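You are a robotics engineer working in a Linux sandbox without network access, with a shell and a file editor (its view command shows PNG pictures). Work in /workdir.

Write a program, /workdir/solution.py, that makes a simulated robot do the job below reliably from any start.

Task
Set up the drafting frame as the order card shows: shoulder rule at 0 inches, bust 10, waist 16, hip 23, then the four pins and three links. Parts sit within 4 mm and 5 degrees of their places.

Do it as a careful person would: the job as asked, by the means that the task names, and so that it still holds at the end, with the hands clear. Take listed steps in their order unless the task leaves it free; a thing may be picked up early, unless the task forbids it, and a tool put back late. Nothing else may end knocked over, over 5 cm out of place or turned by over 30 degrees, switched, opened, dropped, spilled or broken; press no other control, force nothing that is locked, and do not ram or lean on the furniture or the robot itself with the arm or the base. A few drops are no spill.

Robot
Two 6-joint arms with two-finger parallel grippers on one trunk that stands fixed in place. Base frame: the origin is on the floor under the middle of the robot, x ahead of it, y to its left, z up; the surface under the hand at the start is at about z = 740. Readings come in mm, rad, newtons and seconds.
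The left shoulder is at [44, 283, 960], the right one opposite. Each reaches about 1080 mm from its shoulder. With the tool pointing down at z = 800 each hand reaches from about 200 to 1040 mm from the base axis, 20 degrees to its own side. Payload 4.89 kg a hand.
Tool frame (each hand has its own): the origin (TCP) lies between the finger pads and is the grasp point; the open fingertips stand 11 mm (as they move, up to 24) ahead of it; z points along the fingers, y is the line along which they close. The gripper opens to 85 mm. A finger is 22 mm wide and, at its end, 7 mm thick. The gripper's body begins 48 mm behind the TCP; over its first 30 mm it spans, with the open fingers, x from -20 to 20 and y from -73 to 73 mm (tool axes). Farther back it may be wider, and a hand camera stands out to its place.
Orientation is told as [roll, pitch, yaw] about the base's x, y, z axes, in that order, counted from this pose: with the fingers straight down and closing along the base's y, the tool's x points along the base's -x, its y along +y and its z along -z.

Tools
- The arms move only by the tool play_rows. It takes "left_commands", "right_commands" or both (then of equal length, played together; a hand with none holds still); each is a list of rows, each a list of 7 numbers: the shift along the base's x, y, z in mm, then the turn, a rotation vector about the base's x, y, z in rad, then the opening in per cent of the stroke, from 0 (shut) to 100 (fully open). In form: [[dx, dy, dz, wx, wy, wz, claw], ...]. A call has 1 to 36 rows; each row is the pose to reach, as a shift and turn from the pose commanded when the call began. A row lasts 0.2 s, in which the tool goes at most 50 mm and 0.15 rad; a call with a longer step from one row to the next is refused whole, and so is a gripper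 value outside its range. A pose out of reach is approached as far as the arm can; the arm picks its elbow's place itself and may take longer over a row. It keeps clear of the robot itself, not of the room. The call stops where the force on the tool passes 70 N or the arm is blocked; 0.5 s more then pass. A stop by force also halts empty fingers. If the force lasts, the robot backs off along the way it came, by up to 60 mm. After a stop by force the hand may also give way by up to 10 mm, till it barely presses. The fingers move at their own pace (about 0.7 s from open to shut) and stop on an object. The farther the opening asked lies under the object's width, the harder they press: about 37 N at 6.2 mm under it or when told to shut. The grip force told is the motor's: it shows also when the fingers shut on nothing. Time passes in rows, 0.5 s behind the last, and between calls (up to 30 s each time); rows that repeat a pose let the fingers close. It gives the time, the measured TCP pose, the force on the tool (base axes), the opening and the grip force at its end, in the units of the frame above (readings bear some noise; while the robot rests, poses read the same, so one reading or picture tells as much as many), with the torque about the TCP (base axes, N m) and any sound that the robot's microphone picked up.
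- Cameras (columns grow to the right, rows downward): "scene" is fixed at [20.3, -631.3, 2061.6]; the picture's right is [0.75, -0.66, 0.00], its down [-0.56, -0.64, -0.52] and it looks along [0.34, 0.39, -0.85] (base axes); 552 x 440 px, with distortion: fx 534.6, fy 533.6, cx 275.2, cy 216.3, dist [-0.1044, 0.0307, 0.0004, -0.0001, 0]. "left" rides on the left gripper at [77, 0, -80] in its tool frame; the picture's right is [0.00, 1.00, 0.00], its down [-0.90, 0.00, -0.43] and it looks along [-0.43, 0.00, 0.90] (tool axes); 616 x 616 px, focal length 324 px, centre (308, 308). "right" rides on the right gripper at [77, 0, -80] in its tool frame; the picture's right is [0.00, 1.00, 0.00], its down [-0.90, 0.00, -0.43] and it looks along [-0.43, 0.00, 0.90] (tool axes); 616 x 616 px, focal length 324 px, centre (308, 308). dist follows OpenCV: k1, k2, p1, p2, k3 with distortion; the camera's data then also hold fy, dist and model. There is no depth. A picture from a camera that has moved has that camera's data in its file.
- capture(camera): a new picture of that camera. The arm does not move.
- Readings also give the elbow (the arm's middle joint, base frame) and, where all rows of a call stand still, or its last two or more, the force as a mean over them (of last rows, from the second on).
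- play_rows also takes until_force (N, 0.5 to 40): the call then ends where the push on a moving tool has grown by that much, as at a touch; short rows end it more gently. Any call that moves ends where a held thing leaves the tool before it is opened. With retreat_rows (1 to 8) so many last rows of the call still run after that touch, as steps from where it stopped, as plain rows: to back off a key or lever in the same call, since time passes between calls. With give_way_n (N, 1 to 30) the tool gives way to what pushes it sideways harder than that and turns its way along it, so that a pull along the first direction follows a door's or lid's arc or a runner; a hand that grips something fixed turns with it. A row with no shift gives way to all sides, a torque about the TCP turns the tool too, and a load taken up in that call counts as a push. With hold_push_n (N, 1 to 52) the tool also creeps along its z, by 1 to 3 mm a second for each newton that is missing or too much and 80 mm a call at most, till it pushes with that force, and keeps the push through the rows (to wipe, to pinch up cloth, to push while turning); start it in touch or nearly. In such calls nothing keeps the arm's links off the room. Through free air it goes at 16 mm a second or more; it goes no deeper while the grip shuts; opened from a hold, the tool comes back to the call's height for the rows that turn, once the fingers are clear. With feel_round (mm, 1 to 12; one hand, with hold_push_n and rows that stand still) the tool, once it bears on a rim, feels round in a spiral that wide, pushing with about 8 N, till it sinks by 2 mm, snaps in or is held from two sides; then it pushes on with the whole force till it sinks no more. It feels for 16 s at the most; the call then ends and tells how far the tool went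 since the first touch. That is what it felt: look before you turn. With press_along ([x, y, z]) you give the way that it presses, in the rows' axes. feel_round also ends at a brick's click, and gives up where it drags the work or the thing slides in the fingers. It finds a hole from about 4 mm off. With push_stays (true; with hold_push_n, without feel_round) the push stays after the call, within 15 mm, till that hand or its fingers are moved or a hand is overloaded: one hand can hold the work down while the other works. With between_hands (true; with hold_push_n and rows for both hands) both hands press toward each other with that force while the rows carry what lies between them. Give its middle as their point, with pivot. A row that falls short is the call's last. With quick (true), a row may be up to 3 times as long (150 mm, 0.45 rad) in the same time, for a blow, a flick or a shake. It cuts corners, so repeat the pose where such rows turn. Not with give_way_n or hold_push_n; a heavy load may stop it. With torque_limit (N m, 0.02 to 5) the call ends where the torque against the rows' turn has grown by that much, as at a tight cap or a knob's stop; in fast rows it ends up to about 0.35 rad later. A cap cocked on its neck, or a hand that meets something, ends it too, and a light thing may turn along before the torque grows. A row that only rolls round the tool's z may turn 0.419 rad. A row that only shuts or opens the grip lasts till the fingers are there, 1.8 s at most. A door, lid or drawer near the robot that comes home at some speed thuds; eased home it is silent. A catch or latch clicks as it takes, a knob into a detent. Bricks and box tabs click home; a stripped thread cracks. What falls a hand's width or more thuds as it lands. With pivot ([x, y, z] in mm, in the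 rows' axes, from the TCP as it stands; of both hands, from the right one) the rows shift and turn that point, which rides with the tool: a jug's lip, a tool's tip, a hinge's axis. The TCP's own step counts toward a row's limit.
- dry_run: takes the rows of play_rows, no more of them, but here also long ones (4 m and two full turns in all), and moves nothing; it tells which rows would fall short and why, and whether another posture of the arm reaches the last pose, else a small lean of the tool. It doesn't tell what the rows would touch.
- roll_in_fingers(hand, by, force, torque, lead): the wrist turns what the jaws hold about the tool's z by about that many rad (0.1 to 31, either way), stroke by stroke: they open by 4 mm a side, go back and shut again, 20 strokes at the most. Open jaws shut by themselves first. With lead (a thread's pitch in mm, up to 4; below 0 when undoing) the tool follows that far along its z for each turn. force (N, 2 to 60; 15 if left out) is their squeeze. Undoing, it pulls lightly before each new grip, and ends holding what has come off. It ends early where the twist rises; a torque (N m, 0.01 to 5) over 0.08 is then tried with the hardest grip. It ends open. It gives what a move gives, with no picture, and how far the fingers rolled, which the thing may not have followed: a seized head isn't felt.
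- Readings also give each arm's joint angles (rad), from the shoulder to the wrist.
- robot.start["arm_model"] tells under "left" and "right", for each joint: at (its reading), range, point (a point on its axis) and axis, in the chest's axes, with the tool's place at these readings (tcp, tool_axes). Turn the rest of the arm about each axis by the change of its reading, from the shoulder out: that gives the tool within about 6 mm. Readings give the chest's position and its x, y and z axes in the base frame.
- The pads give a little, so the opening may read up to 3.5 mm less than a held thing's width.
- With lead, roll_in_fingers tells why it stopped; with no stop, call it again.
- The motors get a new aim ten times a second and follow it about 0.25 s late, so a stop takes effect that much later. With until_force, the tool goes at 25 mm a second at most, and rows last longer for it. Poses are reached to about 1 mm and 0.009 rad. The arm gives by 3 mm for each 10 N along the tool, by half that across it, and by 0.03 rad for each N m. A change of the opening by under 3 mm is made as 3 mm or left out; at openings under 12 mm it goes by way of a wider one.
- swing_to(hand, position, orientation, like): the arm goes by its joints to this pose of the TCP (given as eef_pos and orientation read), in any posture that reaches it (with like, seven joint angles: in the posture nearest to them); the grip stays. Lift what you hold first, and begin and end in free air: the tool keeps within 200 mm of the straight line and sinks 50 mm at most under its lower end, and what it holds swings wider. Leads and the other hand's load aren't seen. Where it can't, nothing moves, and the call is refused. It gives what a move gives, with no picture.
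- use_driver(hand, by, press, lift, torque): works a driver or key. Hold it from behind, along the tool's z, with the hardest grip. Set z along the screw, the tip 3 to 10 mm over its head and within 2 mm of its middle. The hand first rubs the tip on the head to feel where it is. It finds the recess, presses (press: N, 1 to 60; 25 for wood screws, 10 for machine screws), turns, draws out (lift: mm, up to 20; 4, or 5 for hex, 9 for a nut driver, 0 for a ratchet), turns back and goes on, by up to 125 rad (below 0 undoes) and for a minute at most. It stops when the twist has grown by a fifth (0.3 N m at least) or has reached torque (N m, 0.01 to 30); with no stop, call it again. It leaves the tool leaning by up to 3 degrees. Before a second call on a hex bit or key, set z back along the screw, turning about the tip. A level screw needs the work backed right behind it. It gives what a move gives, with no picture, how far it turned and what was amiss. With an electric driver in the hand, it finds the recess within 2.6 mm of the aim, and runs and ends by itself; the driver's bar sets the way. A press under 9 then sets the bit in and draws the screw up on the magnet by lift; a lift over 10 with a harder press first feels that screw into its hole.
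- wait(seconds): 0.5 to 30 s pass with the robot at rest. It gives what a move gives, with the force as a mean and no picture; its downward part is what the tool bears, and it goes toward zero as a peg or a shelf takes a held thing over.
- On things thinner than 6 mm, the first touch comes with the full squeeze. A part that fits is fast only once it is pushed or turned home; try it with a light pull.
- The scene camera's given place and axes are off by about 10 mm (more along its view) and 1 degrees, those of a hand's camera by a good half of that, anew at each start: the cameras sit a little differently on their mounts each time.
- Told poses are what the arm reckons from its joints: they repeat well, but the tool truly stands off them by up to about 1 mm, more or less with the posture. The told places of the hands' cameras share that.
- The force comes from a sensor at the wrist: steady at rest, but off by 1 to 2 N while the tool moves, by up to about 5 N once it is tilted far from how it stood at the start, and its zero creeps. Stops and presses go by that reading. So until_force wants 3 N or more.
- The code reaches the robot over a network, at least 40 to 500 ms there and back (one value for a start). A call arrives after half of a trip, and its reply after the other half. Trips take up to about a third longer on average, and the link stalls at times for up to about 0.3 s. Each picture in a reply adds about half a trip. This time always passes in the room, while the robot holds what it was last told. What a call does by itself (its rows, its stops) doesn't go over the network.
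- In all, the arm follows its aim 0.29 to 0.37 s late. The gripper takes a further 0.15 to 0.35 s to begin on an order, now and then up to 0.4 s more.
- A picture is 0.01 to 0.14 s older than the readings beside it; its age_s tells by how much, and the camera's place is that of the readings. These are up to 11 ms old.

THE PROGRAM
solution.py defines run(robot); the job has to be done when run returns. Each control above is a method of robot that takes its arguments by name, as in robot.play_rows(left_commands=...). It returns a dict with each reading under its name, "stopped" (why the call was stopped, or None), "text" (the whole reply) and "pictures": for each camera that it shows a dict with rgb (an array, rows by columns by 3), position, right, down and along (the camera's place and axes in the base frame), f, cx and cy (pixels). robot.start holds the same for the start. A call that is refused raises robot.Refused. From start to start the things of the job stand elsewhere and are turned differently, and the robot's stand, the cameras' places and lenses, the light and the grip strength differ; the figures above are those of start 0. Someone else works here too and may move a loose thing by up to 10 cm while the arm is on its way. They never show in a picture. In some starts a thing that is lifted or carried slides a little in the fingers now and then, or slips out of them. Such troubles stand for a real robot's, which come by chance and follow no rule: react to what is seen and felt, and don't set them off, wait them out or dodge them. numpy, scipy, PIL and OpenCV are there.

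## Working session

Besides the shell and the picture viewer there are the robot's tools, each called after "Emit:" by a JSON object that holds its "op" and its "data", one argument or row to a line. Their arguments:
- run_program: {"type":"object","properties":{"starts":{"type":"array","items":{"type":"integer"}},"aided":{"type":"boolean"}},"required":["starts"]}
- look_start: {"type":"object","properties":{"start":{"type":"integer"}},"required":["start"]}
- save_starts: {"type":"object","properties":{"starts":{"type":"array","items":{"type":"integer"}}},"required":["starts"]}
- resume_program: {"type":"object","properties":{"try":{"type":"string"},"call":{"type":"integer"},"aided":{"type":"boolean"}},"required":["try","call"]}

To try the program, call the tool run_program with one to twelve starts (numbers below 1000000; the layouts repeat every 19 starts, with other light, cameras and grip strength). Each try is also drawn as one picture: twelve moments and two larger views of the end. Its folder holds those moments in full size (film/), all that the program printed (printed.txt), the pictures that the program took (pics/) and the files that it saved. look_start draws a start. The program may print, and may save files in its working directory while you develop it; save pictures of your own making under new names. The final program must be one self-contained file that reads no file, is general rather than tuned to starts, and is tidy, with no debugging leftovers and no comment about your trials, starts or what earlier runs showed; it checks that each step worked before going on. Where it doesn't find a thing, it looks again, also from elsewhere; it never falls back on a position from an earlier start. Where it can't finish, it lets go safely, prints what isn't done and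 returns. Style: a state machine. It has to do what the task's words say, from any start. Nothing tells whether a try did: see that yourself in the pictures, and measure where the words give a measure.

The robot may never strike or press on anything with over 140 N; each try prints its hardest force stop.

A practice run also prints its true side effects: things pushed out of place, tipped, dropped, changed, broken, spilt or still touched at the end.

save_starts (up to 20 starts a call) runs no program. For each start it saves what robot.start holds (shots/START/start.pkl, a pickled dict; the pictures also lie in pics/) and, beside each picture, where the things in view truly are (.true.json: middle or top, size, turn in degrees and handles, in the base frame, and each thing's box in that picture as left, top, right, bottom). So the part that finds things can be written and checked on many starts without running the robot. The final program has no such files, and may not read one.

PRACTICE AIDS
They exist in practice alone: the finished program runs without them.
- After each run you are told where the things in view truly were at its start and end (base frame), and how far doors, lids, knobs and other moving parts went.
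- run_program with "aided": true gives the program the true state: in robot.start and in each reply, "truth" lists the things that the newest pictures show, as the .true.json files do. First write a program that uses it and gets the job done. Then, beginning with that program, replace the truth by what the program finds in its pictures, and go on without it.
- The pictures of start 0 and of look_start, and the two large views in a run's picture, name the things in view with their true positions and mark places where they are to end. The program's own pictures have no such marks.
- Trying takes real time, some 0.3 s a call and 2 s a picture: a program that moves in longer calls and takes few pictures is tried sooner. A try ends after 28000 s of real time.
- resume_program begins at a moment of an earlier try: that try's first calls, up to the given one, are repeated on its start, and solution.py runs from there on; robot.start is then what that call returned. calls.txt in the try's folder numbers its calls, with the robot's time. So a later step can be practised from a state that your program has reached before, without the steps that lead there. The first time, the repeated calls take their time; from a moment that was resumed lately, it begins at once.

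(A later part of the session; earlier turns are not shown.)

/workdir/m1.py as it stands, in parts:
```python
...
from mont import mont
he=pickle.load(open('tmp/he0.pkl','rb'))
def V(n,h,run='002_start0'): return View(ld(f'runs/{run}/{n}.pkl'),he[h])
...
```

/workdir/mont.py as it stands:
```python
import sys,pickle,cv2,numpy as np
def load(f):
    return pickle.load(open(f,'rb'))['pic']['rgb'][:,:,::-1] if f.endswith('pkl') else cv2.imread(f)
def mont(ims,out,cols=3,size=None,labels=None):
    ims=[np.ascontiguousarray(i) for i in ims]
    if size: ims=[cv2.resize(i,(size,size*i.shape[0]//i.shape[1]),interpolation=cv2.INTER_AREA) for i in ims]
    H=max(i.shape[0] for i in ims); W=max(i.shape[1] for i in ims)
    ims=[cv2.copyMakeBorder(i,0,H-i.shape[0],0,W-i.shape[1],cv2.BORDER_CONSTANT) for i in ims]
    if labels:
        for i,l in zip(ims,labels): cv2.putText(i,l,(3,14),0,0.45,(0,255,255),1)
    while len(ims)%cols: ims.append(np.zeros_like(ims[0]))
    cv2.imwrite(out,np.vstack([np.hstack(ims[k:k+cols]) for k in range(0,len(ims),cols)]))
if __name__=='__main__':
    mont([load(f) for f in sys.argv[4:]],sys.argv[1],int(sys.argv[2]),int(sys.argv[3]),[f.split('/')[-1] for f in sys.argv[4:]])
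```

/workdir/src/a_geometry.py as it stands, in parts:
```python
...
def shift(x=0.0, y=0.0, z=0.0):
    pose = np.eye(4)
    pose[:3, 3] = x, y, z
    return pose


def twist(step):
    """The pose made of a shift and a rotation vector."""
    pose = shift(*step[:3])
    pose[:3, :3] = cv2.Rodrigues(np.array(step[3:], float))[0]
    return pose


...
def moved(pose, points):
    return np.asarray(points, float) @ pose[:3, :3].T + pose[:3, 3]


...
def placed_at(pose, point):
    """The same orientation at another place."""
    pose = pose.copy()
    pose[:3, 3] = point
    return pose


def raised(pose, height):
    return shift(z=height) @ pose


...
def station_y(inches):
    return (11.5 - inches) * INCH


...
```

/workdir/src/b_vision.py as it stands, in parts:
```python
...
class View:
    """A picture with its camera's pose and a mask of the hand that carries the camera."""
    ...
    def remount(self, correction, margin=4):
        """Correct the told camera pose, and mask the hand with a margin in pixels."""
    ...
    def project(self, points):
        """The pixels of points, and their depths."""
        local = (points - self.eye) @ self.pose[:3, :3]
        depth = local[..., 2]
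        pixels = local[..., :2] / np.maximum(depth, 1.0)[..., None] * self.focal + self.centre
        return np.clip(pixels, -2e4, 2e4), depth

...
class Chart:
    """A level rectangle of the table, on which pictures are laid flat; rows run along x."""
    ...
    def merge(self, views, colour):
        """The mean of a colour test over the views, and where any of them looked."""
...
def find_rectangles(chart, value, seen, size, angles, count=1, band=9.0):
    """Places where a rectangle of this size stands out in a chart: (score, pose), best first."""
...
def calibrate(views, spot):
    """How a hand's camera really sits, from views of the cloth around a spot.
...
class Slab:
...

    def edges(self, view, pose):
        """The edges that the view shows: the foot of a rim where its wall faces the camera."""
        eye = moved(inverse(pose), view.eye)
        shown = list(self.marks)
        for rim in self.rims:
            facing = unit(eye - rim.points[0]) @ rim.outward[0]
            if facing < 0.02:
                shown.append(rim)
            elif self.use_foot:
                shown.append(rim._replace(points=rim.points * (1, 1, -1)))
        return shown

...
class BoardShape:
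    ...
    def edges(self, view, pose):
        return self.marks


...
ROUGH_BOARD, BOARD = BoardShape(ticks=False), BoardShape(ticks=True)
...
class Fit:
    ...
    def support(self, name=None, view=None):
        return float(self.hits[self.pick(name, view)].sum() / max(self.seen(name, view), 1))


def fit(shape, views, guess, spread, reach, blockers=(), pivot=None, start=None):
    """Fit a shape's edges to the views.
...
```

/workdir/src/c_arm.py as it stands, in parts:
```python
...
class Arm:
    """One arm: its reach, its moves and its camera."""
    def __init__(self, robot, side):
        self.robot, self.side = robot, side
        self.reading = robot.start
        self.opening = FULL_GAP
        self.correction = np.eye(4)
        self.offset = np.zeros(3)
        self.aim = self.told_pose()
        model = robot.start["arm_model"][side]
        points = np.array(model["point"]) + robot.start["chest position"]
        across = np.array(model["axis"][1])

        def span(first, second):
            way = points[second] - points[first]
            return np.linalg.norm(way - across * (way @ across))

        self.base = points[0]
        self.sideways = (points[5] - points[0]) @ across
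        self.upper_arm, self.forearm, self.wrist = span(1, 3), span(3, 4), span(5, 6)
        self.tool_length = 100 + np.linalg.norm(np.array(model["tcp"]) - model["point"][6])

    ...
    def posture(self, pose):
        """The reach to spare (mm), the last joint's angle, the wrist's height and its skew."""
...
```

```bash
cd /workdir && cat solution.py base.py; ls runs/*/ ; python3 -c "
import pickle
d=pickle.load(open('shots/0/start.pkl','rb'))
print(d.keys())
print(d['arm_model']['right'])
"
```

```text
import numpy as np, cv2, pickle, json, time
from scipy.spatial.transform import Rotation as Rot
np.set_printoptions(suppress=True,linewidth=200)
R0=np.diag([-1.,1.,-1.])
def rpy(r=0,p=0,y=0): return Rot.from_euler('xyz',[r,p,y]).as_matrix()@R0
class B:
    def __init__(s,robot):
        s.robot=robot; s.r=robot.start; s.claw={'left':100,'right':100}; s.n=0
        s.cmd={h:s.pose(h) for h in ('left','right')}
    def pose(s,h):
        return np.array(s.r[h+'_eef_pos'],float), rpy(*s.r[h+'_orientation'])
    def rows(s,h,p,R,claw,step=45,ang=0.13,minrows=1):
        p0,Rc=s.cmd[h]
        d=np.array(p,float)-p0; w=Rot.from_matrix(R@Rc.T).as_rotvec()
        n=int(max(minrows,np.ceil(np.linalg.norm(d)/step),np.ceil(np.linalg.norm(w)/ang)))
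        return [list(map(float,np.r_[d*k/n,w*k/n,claw])) for k in range(1,n+1)]
    def move(s,h,p,R,claw=None,step=45,minrows=1,hold=0,**kw):
        if claw is not None: s.claw[h]=claw
        rows=s.rows(h,p,R,s.claw[h],step=step,minrows=minrows)
        rows+=[rows[-1]]*hold
        s.r=s.robot.play_rows(**{h+'_commands':rows},**kw)
        q,Rq=s.pose(h)
        s.cmd[h]=(np.array(p,float),R) if not s.r['stopped'] else (q,Rq)
        print('move',h,np.round(p,1),'err',np.round(q-p,1),'ang err',np.round(Rot.from_matrix(Rq@R.T).as_rotvec(),4),'F',s.r[h+'_contact_force'],'gap',s.r[h+'_finger_gap'],'t',s.r['t'],s.r['stopped'])
        return s.r
    def cap(s,h,name):
        r=s.robot.capture(camera=h)
        pic=r['pictures'][h]
        pickle.dump(dict(pic=pic,r={k:v for k,v in s.r.items() if k!='pictures'},capkeys=list(r.keys())),open(name+'.pkl','wb'))
        return r
def run(robot):
    b=B(robot)
    Rz=lambda y: Rot.from_euler('z',y).as_matrix()
    b.move('right',[560,-200,950],rpy())
    b.move('left',[560,250,1000],Rz(-np.pi/2)@rpy())
    b.move('left',[560,20,1090],Rz(-np.pi/2)@rpy(0,-0.95,0)); b.cap('left','side_a')
    b.move('right',[560,-200,950],rpy(0,0,np.pi/2),claw=38); b.cap('left','side_b')
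    b.move('right',[560,-200,950],rpy(0,0,-np.pi/2),claw=38); b.cap('left','side_c')
    b.move('right',[560,-200,950],rpy(0,0,-np.pi/2),claw=100,hold=3); b.cap('left','side_d')
    b.move('left',[560,250,1000],Rz(-np.pi/2)@rpy())
    # dead band study
    p=np.array([600,-300,900.])
    b.move('right',p,rpy())
    rng=np.random.default_rng(0)
    for n in (1,1,1,1,3,3,3,3,8,8,8,8):
        b.move('right',p+[0,0,12],rpy(0,0,0.03),minrows=1)
        r=b.move('right',p,rpy(),minrows=n)
        print(n,r['right_joint angles'])
    for n in (1,1,1,3,3,3):
        b.move('right',p+[5,5,12],rpy(0.03,0.03,0.03),minrows=1)
        r=b.move('right',p,rpy(),minrows=n)
        print(n,r['right_joint angles'])
    r=robot.dry_run(right_commands=[[350,300,0,0,0,0,50],[500,300,0,0,0,0,50]]); print(r['text'],[k for k in r])
    r=b.move('right',p+[400,0,0],rpy()); print(r['text'])
    r=b.move('right',p,rpy())
import numpy as np, cv2, pickle, json, time
from scipy.spatial.transform import Rotation as Rot
np.set_printoptions(suppress=True,linewidth=200)
R0=np.diag([-1.,1.,-1.])
def rpy(r=0,p=0,y=0): return Rot.from_euler('xyz',[r,p,y]).as_matrix()@R0
class B:
    def __init__(s,robot):
        s.robot=robot; s.r=robot.start; s.claw={'left':100,'right':100}; s.n=0
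        s.cmd={h:s.pose(h) for h in ('left','right')}
    def pose(s,h):
        return np.array(s.r[h+'_eef_pos'],float), rpy(*s.r[h+'_orientation'])
    def rows(s,h,p,R,claw,step=45,ang=0.13,minrows=1):
        p0,Rc=s.cmd[h]
        d=np.array(p,float)-p0; w=Rot.from_matrix(R@Rc.T).as_rotvec()
        n=int(max(minrows,np.ceil(np.linalg.norm(d)/step),np.ceil(np.linalg.norm(w)/ang)))
        return [list(map(float,np.r_[d*k/n,w*k/n,claw])) for k in range(1,n+1)]
    def move(s,h,p,R,claw=None,step=45,minrows=1,hold=0,**kw):
        if claw is not None: s.claw[h]=claw
        rows=s.rows(h,p,R,s.claw[h],step=step,minrows=minrows)
        rows+=[rows[-1]]*hold
        s.r=s.robot.play_rows(**{h+'_commands':rows},**kw)
        q,Rq=s.pose(h)
        s.cmd[h]=(np.array(p,float),R) if not s.r['stopped'] else (q,Rq)
        print('move',h,np.round(p,1),'err',np.round(q-p,1),'ang err',np.round(Rot.from_matrix(Rq@R.T).as_rotvec(),4),'F',s.r[h+'_contact_force'],'gap',s.r[h+'_finger_gap'],'t',s.r['t'],s.r['stopped'])
        return s.r
    def cap(s,h,name):
        r=s.robot.capture(camera=h)
        pic=r['pictures'][h]
        pickle.dump(dict(pic=pic,r={k:v for k,v in s.r.items() if k!='pictures'},capkeys=list(r.keys())),open(name+'.pkl','wb'))
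        return r
runs/002_start0/:
board.pkl
board.png
calls.txt
card1.pkl
card1.png
card2.pkl
card2.png
film
film.png
links1.pkl
links1.png
links2.pkl
links2.png
links3.pkl
links3.png
pics
pins1.pkl
pins1.png
pins2.pkl
pins2.png
printed.txt
rules1.pkl
rules1.png
rules2.pkl
rules2.png
rules3.pkl
rules3.png
solution.py
studs1.pkl
studs1.png
studs2.pkl
studs2.png
studs3.pkl
studs3.png

runs/003_start0/:
cal_left_0.pkl
cal_left_1.pkl
cal_left_2.pkl
cal_left_3.pkl
cal_left_4.pkl
cal_left_5.pkl
cal_left_6.pkl
cal_right_0.pkl
cal_right_1.pkl
cal_right_2.pkl
cal_right_3.pkl
cal_right_4.pkl
cal_right_5.pkl
cal_right_6.pkl
calls.txt
film
film.png
grip_left_0.pkl
grip_left_100.pkl
grip_left_19.pkl
grip_left_24.pkl
grip_left_38.pkl
grip_left_50.pkl
grip_left_70.pkl
grip_right_0.pkl
grip_right_100.pkl
grip_right_19.pkl
grip_right_24.pkl
grip_right_38.pkl
grip_right_50.pkl
grip_right_70.pkl
pics
printed.txt
solution.py

runs/004_start0/:
calls.txt
film
film.png
pics
printed.txt
side_a.pkl
side_b.pkl
side_c.pkl
side_d.pkl
solution.py
dict_keys(['stopped', 'text', 't', 'left_eef_pos', 'left_orientation', 'left_contact_force', 'left_ft_torque', 'left_finger_gap', 'left_grip_force', 'left_joint angles', 'left_elbow', 'right_eef_pos', 'right_orientation', 'right_contact_force', 'right_ft_torque', 'right_finger_gap', 'right_grip_force', 'right_joint angles', 'right_elbow', 'chest position', 'chest axes', 'pictures', 'arm_model'])
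{'at': [0.10105, -0.05794, 0.0, 1.79333, 1.73678, 1.57062, 0.10071], 'range': [[-2.96706, 2.96706], [-1.65806, 1.95477], [0.0, 0.0], [0.03491, 2.86234], [-1.15192, 4.76475], [-2.96706, 2.96706], [-3.05433, 3.05433]], 'point': [[60.0, -420.0, 0.0], [46.1, -282.7, 0.0], [46.1, -282.7, 0.0], [34.8, -415.5, 424.3], [419.5, -376.5, 360.1], [406.7, -250.1, 360.1], [506.4, -240.0, 260.2]], 'axis': [[0.0, 0.0, 1.0], [-0.1009, 0.9949, 0.0], [0.0, 0.0, 0.0], [-0.1009, 0.9949, 0.0], [0.1009, -0.9949, 0.0], [-0.9949, -0.1009, -0.0013], [0.0013, 0.0003, -1.0]], 'slides': [False, False, False, False, False, False, False], 'tcp': [506.5, -240.0, 118.1], 'tool_axes': [[-1.0, -0.0004, -0.0013], [-0.0004, 1.0, 0.0003], [0.0013, 0.0003, -1.0]]}
```

View /workdir/start0/pics/000_scene.png

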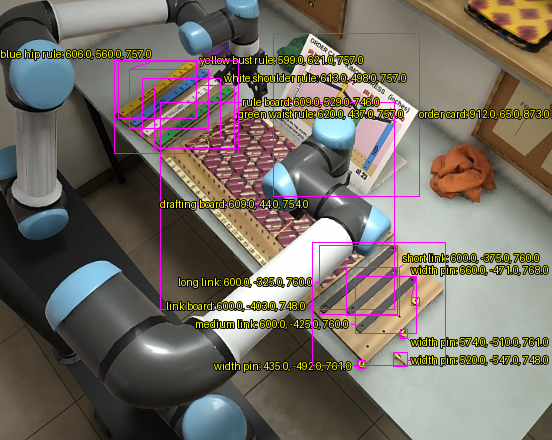

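```bash
cd /workdir && sed -n 150,400p all_truth.txt | sed 's/\.0//g; s/  */ /g' | cut -c1-110
```

```text
 white shoulder rule [668, 452, 757] [32, 327, 10] -90 0 [752, 762] 
 width pin [463, -495, 748] [16, 16, 43] 84 90 [739, 757] 
 yellow bust rule [668, 576, 757] [32, 327, 10] -90 0 [752, 762] 
 width pin [621, -595, 748] [16, 16, 43] -179 90 [737, 759] 
 green waist rule [668, 390, 757] [32, 327, 10] -90 0 [752, 762] 
 width pin [679, -515, 768] [16, 16, 43] 87 0 [747, 790] 
 blue hip rule [668, 514, 757] [32, 327, 10] -90 0 [752, 762] 
 width pin [739, -518, 768] [16, 16, 43] 87 0 [747, 790] 
 long link [687, -369, 760] [287, 20, 9] -3 0 [756, 765] 
 short link [684, -419, 760] [189, 20, 9] -3 0 [756, 765] 
 medium link [682, -469, 760] [221, 20, 9] -3 0 [756, 765] 
 rule board [668, 483, 746] [230, 350, 12] -90 0 [740, 752] 
 link board [683, -447, 748] [190, 310, 16] -93 0 [740, 756] 
START 11 [557.4, 57.6, 1023.5] [594.1, -437.2, 1077.5] [0.2, -0.2, 960] [ 388.8 447.3 1746.6] 323.8 323.8 (440
 drafting board [810, -104, 754] [665, 355, 29] -89 0 [740, 769] 
 white shoulder rule [834, 348, 757] [32, 327, 10] -90 0 [752, 762] 
 width pin [680, -621, 768] [16, 16, 43] 90 0 [747, 790] 
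 yellow bust rule [833, 472, 757] [32, 327, 10] -90 0 [752, 762] 
 width pin [720, -702, 748] [16, 16, 43] 3 90 [737, 759] 
 green waist rule [834, 286, 757] [32, 327, 10] -90 0 [752, 762] 
 width pin [768, -660, 761] [16, 16, 43] -98 0 [740, 783] 
 blue hip rule [833, 410, 757] [32, 327, 10] -90 0 [752, 762] 
 width pin [860, -621, 768] [16, 16, 43] 90 0 [747, 790] 
 long link [800, -475, 760] [287, 20, 9] 0 0 [756, 765] 
 short link [800, -525, 760] [189, 20, 9] 0 0 [756, 765] 
 medium link [800, -575, 760] [221, 20, 9] 0 0 [756, 765] 
 link board [800, -553, 748] [190, 310, 16] -90 0 [740, 756] 
START 12 [648.7, 314.3, 1049.9] [622.5, -310.6, 1010.6] [-0.1, -0.2, 960] [ 77.8 763.4 1445.8] 323.8 323.8 (44
 drafting board [717, 48, 754] [665, 355, 29] -90 0 [740, 769] 
 white shoulder rule [706, 488, 757] [32, 327, 10] -89 0 [752, 762] 
 width pin [582, -545, 748] [16, 16, 43] -3 90 [737, 759] 
 yellow bust rule [691, 609, 757] [32, 327, 10] 96 0 [752, 762] 
 width pin [660, -478, 768] [16, 16, 43] 89 0 [747, 790] 
 green waist rule [707, 426, 757] [32, 327, 10] -89 0 [752, 762] 
 width pin [708, -548, 748] [16, 16, 43] -2 90 [737, 759] 
 blue hip rule [706, 550, 757] [32, 327, 10] -89 0 [752, 762] 
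 width pin [780, -481, 768] [16, 16, 43] 89 0 [747, 790] 
 long link [723, -334, 760] [287, 20, 9] -1 0 [756, 765] 
 short link [722, -384, 760] [189, 20, 9] -1 0 [756, 765] 
 medium link [721, -434, 760] [221, 20, 9] -1 0 [756, 765] 
 link board [721, -412, 748] [190, 310, 16] -91 0 [740, 756] 
 rule board [706, 519, 746] [230, 350, 12] -89 0 [740, 752] 
START 13 [545.7, 128.5, 995.3] [607.2, -421.2, 1020.4] [0.2, -0, 959.9] [ 318.6 -679.8 1765.3] 323.8 323.8 (44
 drafting board [755, -94, 754] [665, 355, 29] -91 0 [740, 769] 
 white shoulder rule [768, 352, 757] [32, 327, 10] -90 0 [752, 762] 
 width pin [646, -632, 768] [16, 16, 43] 94 0 [747, 790] 
 yellow bust rule [738, 504, 755] [32, 327, 10] -83 18 [740, 770] 
 width pin [705, -628, 768] [16, 16, 43] 94 0 [747, 790] 
 green waist rule [768, 290, 757] [32, 327, 10] -90 0 [752, 762] 
 width pin [758, -708, 748] [16, 16, 43] -171 90 [737, 759] 
 blue hip rule [768, 414, 757] [32, 327, 10] -90 0 [752, 762] 
 width pin [825, -619, 768] [16, 16, 43] 94 0 [747, 790] 
 long link [787, -483, 760] [287, 20, 9] -174 0 [756, 765] 
 short link [759, -528, 760] [189, 20, 9] 4 0 [756, 765] 
 medium link [762, -578, 760] [221, 20, 9] 4 0 [756, 765] 
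 link board [761, -556, 748] [190, 310, 16] -86 0 [740, 756] 
 rule board [768, 383, 746] [230, 350, 12] -90 0 [740, 752] 
START 14 [521.1, 207.5, 1041.2] [512.3, -226.7, 1007] [0.1, 0, 960.1] [ 124.3 -805.3 1939.3] 323.8 323.8 (440,
 drafting board [678, 63, 754] [665, 355, 29] -90 0 [740, 769] 
 white shoulder rule [668, 502, 757] [32, 327, 10] -90 0 [752, 762] 
 width pin [501, -533, 748] [16, 16, 43] -4 90 [737, 759] 
 yellow bust rule [668, 626, 757] [32, 327, 10] -90 0 [752, 762] 
 width pin [553, -535, 748] [16, 16, 43] 5 90 [739, 757] 
 green waist rule [668, 440, 757] [32, 327, 10] -90 0 [752, 762] 
 width pin [640, -463, 768] [16, 16, 43] 89 0 [747, 790] 
 blue hip rule [668, 564, 757] [32, 327, 10] -90 0 [752, 762] 
 width pin [785, -511, 761] [16, 16, 43] 21 0 [740, 783] 
 long link [642, -317, 760] [287, 20, 9] -1 0 [756, 765] 
 short link [641, -367, 760] [189, 20, 9] -1 0 [756, 765] 
 medium link [641, -417, 760] [221, 20, 9] -1 0 [756, 765] 
 link board [641, -395, 748] [190, 310, 16] -91 0 [740, 756] 
START 15 [679.7, 306.4, 992.6] [575, -189.9, 1032.1] [0.1, -0.1, 960.1] [ 165.5 -571.8 2066.3] 323.8 323.8 (44
 drafting board [717, 58, 754] [665, 355, 29] -91 0 [740, 769] 
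 white shoulder rule [718, 502, 757] [32, 327, 10] -90 0 [752, 762] 
 width pin [531, -448, 761] [16, 16, 43] -19 0 [740, 783] 
 yellow bust rule [718, 626, 757] [32, 327, 10] -90 0 [752, 762] 
 width pin [584, -511, 761] [16, 16, 43] -56 0 [740, 783] 
 green waist rule [718, 440, 757] [32, 327, 10] -90 0 [752, 762] 
 width pin [700, -471, 768] [16, 16, 43] 90 0 [747, 790] 
 blue hip rule [718, 564, 757] [32, 327, 10] -90 0 [752, 762] 
 width pin [760, -471, 768] [16, 16, 43] 90 0 [747, 790] 
 long link [700, -325, 760] [287, 20, 9] 0 0 [756, 765] 
 short link [700, -375, 760] [189, 20, 9] 0 0 [756, 765] 
 medium link [700, -425, 760] [221, 20, 9] 0 0 [756, 765] 
 rule board [718, 533, 746] [230, 350, 12] -90 0 [740, 752] 
 link board [700, -403, 748] [190, 310, 16] -90 0 [740, 756] 
START 16 [545.7, 234, 1056.8] [604, -202.3, 989.2] [-0.2, -0.2, 960.2] [ 480.8 -800.4 1558.9] 323.8 323.8 (440
 drafting board [766, 50, 754] [665, 355, 29] -92 0 [740, 769] 
 white shoulder rule [755, 493, 757] [32, 327, 10] -91 0 [752, 762] 
 width pin [640, -470, 768] [16, 16, 43] 91 0 [747, 790] 
 yellow bust rule [757, 617, 757] [32, 327, 10] -91 0 [752, 762] 
 width pin [679, -508, 761] [16, 16, 43] -1 0 [740, 783] 
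 green waist rule [754, 431, 757] [32, 327, 10] -91 0 [752, 762] 
 width pin [760, -469, 768] [16, 16, 43] 91 0 [747, 790] 
 blue hip rule [756, 555, 757] [32, 327, 10] -91 0 [752, 762] 
 width pin [892, -552, 748] [16, 16, 43] 1 90 [737, 759] 
 long link [759, -323, 760] [287, 20, 9] 1 0 [756, 765] 
 short link [759, -373, 760] [189, 20, 9] 1 0 [756, 765] 
 medium link [760, -423, 760] [221, 20, 9] 1 0 [756, 765] 
 link board [759, -401, 748] [190, 310, 16] -89 0 [740, 756] 
START 17 [592.7, 148, 1033.3] [575.6, -386.2, 1054.5] [0, 0, 960] [ 255.7 -962. 1975.1] 323.8 323.8 (440, 552,
 drafting board [761, -85, 754] [665, 355, 29] -90 0 [740, 769] 
 white shoulder rule [768, 352, 757] [32, 327, 10] -90 0 [752, 762] 
 width pin [690, -657, 761] [16, 16, 43] 53 0 [740, 783] 
 yellow bust rule [768, 476, 757] [32, 327, 10] -90 0 [752, 762] 
 width pin [690, -614, 768] [16, 16, 43] 94 0 [747, 790] 
 green waist rule [768, 290, 757] [32, 327, 10] -90 0 [752, 762] 
 width pin [750, -610, 768] [16, 16, 43] 94 0 [747, 790] 
 blue hip rule [768, 414, 757] [32, 327, 10] -90 0 [752, 762] 
 width pin [779, -704, 748] [16, 16, 43] -180 90 [737, 759] 
 long link [740, -464, 760] [287, 20, 9] 4 0 [756, 765] 
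 short link [743, -514, 760] [189, 20, 9] 4 0 [756, 765] 
 medium link [747, -564, 760] [221, 20, 9] 4 0 [756, 765] 
 link board [745, -542, 748] [190, 310, 16] -86 0 [740, 756] 
 rule board [768, 383, 746] [230, 350, 12] -90 0 [740, 752] 
START 18 [621.7, 133.3, 1067.6] [664.2, -428.1, 985.4] [-0.2, -0, 960] [ 3.8 -870.8 1277.2] 323.8 323.8 (440, 
 drafting board [718, -97, 754] [665, 355, 29] -89 0 [740, 769] 
 white shoulder rule [725, 347, 757] [32, 327, 10] -90 0 [752, 762] 
 width pin [532, -656, 761] [16, 16, 43] -115 0 [740, 783] 
 yellow bust rule [712, 505, 755] [32, 327, 10] -107 9 [740, 770] 
 width pin [624, -660, 761] [16, 16, 43] -6 0 [740, 783] 
 green waist rule [725, 285, 757] [32, 327, 10] -90 0 [752, 762] 
 width pin [750, -717, 761] [16, 16, 43] -47 0 [740, 783] 
 blue hip rule [725, 409, 757] [32, 327, 10] -90 0 [752, 762] 
 width pin [823, -702, 748] [16, 16, 43] -177 90 [737, 759] 
 long link [706, -471, 760] [287, 20, 9] 1 0 [756, 765] 
 short link [707, -521, 760] [189, 20, 9] 1 0 [756, 765] 
 medium link [708, -571, 760] [221, 20, 9] 1 0 [756, 765] 
 link board [708, -549, 748] [190, 310, 16] -89 0 [740, 756] 
 rule board [725, 378, 746] [230, 350, 12] -90 0 [740, 752] 
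```

```bash
cd /workdir && python3 mont.py tmp/m.png 3 520 runs/002_start0/{rules1,links1,pins1,studs1,board,card1}.pkl
```

```text
(no output)
```

View /workdir/tmp/m.png

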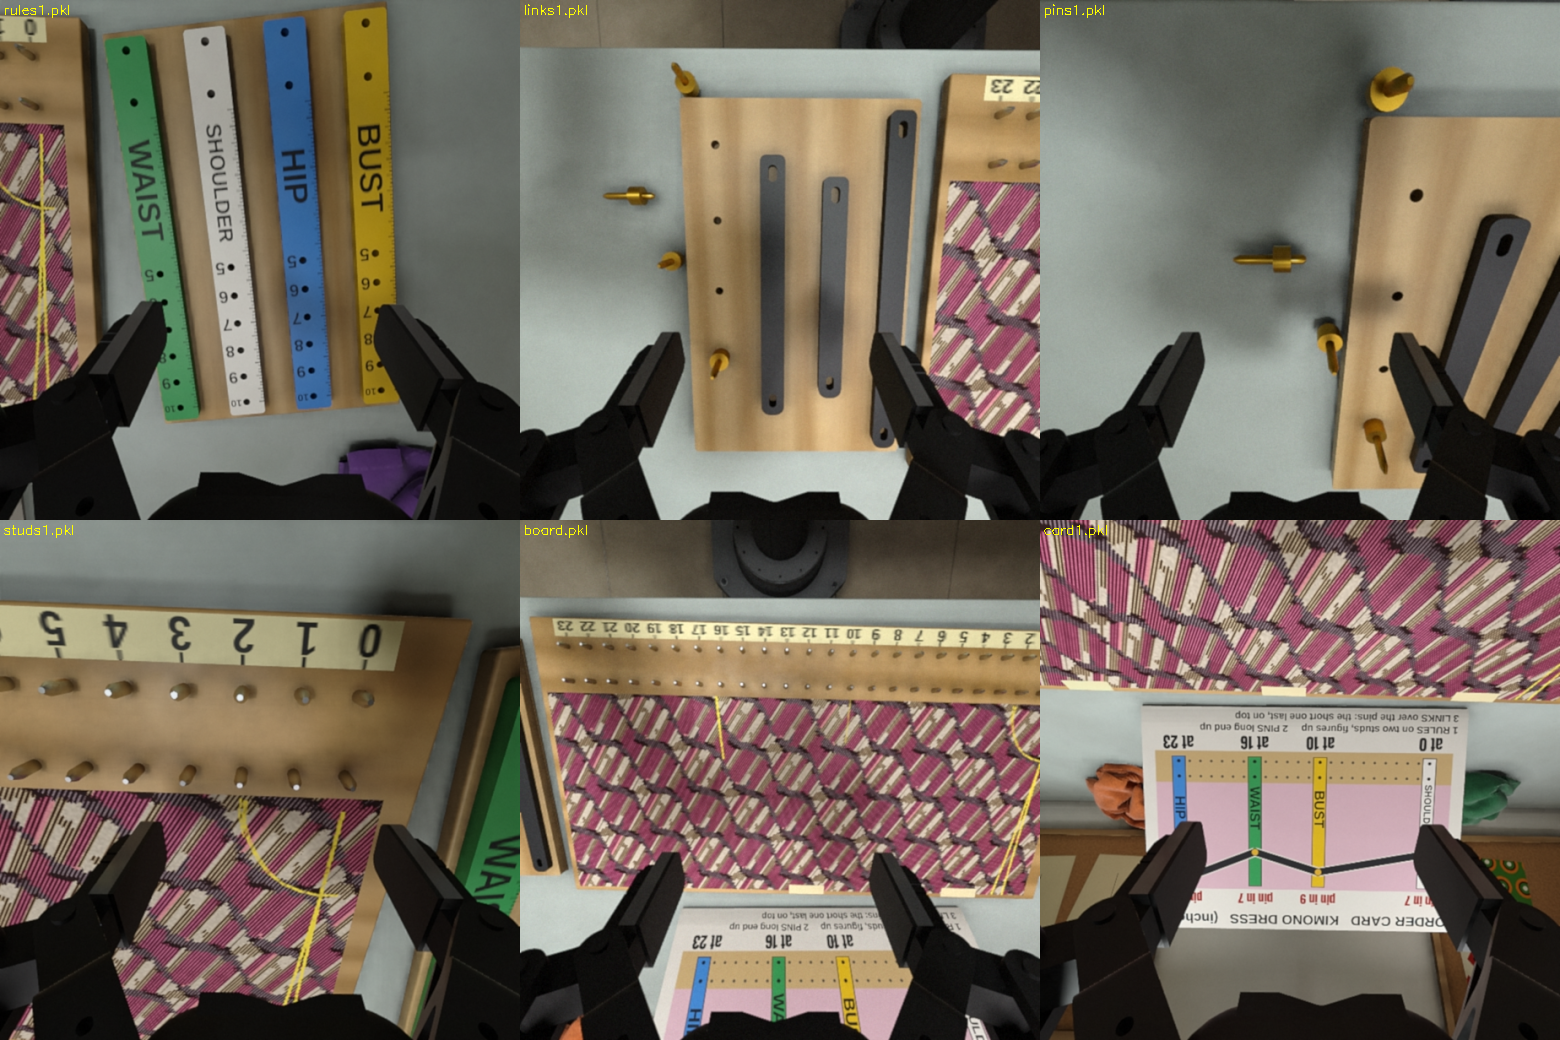

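```bash
cd /workdir && python3 - <<'E'
import re
p='src/c_arm.py'; s=open(p).read()
s=s.replace("""        self.upper_arm, self.forearm, self.wrist = span(1, 3), span(3, 4), span(5, 6)
""","""        self.upper_arm, self.forearm = span(1, 3), span(3, 4)
        self.wrist = abs((points[6] - points[5]) @ model["axis"][5])
""")
open(p,'w').write(s)
p='src/b_vision.py'; s=open(p).read()
s=s.replace("""    def edges(self, view, pose):
        return self.marks

""","""    def edges(self, view, pose):
        return self.marks

    def boxes(self, pose):
        \"\"\"The board itself and its rows of studs.\"\"\"
        studs = np.array([(STUD_X[1] - STUD_X[0]) / 2 + 3, station_y(0) + 3, STUD_HEIGHT / 2])
        return [Box(raised(pose, -BOARD_SIZE[2] / 2), np.array(BOARD_SIZE) / 2),
                Box(pose @ shift(np.mean(STUD_X), 0, STUD_HEIGHT / 2), studs)]

""")
open(p,'w').write(s)
E
cat > build.py <<'E'
import sys,glob
src=''.join(open(f).read().rstrip('\n')+'\n\n' for f in sorted(glob.glob('/workdir/src/[a-y]_*.py'))).rstrip('\n')+'\n'
open('/workdir/core.py','w').write(src)
if len(sys.argv)>1:
    tail=''.join(open(f).read() for f in sys.argv[1:] if f!='final')
    open('/workdir/solution.py','w').write(src+tail)
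E
cat > off.py <<'E'
import pickle,json,glob,cv2,numpy as np,time
import core as C
from core import *
from mont import mont
np.set_printoptions(suppress=True,linewidth=200,precision=2)
HE=pickle.load(open('tmp/he0.pkl','rb'))
def vload(f,side,corr=True):
    d=pickle.load(open(f,'rb')); v=View(d['pic'],d['r'][side+'_finger_gap']); v.rgb=d['pic']['rgb']
    if corr: v.remount(twist(HE[side][:6]))
    return v
def draw(view,shape,pose,im=None,k=1,col=(0,255,0)):
    if im is None: im=cv2.resize(np.ascontiguousarray(view.image.astype(np.uint8)[:,:,::-1]),None,fx=k,fy=k,interpolation=cv2.INTER_CUBIC)
    for e in shape.edges(view,pose):
        if len(e.points)==0: continue
        px,d=view.project(moved(pose,e.points))
        for (u,v),dd in zip(px,d):
            if dd>10: cv2.circle(im,(int(round((u+.5)*k-.5)),int(round((v+.5)*k-.5))),0,col,-1)
    return im
def pp(p): return '%s rpy %s'%(np.round(p[:3,3],1),np.round(Rotation.from_matrix(p[:3,:3]).as_euler('xyz',degrees=True),2))
E
cat > t1.py <<'E'
from off import *
class R: pass
r=R(); r.start=pickle.load(open('shots/0/start.pkl','rb'))
a=Arm(r,'right'); print(a.wrist,a.tool_length,a.posture(placed_at(DOWN,(958.9,-300.4,899.5))))
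for side in ('left','right'):
    views=[vload(f'runs/003_start0/cal_{side}_{i}.pkl',side,False) for i in range(7)]
    t=time.time()
    c,h,e=calibrate(views,np.array([649,44+(130 if side=='left' else -130),754.]))
    print(side,pp(c),h,e,time.time()-t,HE[side][:6])
    t=time.time()
    chart=Chart((700,0,h),(350,520),3.0)
    value,seen=chart.merge(views,is_cloth)
    value=cv2.morphologyEx(value,cv2.MORPH_CLOSE,np.ones((9,9),np.uint8))
    f=find_rectangles(chart,value,seen,(270,640),np.arange(-12,13,1.5)*DEGREE,band=20)
    print([(s,pp(p)) for s,p in f],time.time()-t)
    g=f[0][1]@shift(-np.mean(CLOTH_X),-np.mean(CLOTH_Y))
    t=time.time()
    F=fit(ROUGH_BOARD,views,g,(10,10,.5,.001,.001,.03),10)
    print(pp(F.pose),[(n,F.seen(n),round(F.support(n),2)) for n in ('scale','cloth')],time.time()-t)
    F=fit(BOARD,views,F.pose,(2,2,.5,.001,.001,.01),2)
    print(pp(F.pose),[(n,F.seen(n),round(F.support(n),2)) for n in ('scale','cloth','ticks')],time.time()-t)
    mont([draw(v,BOARD,F.pose) for v in views[:6]],f'tmp/b_{side}.png',3)
E
python3 build.py && python3 t1.py
```

```text
100.08075 242.10003518648404 (np.float64(-0.3637216916932857), np.float64(0.015981509974763358), np.float64(1141.600035186484), np.float64(0.0))
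left [-4.4  6.1  4.9] rpy [ 0.15 -0.1  -0.66] 754.3821204445109 0.22301711682969166 1.367629051208496 [-4.42  6.04  4.88  0.   -0.   -0.01]
[(0.6409541368484497, '[647.  159.5 754.4] rpy [0. 0. 0.]')] 0.09515643119812012
[611.3 164.4 754.3] rpy [-0.02  0.04 -1.22] [('scale', 449, 0.82), ('cloth', 676, 0.86)] 0.048052072525024414
[611.3 163.9 754.2] rpy [-0.02  0.07 -1.22] [('scale', 449, 0.81), ('cloth', 676, 0.85), ('ticks', 412, 0.06)] 0.08024048805236816
right [ 0.6 -9.3 -7.6] rpy [-0.04  0.21  0.04] 755.3188437740193 0.2028738999754363 1.4588911533355713 [ 0.81 -9.45 -7.71 -0.    0.    0.  ]
[(0.9447234869003296, '[647.9  31.8 755.3] rpy [ 0.   0.  -1.5]')] 0.08994221687316895
[609.4  34.4 754.5] rpy [-0.04  0.02 -1.33] [('scale', 436, 0.9), ('cloth', 920, 0.81)] 0.050321102142333984
[609.4  34.4 754.3] rpy [-0.07  0.04 -1.32] [('scale', 437, 0.89), ('cloth', 920, 0.81), ('ticks', 386, 0.0)] 0.08357071876525879
```

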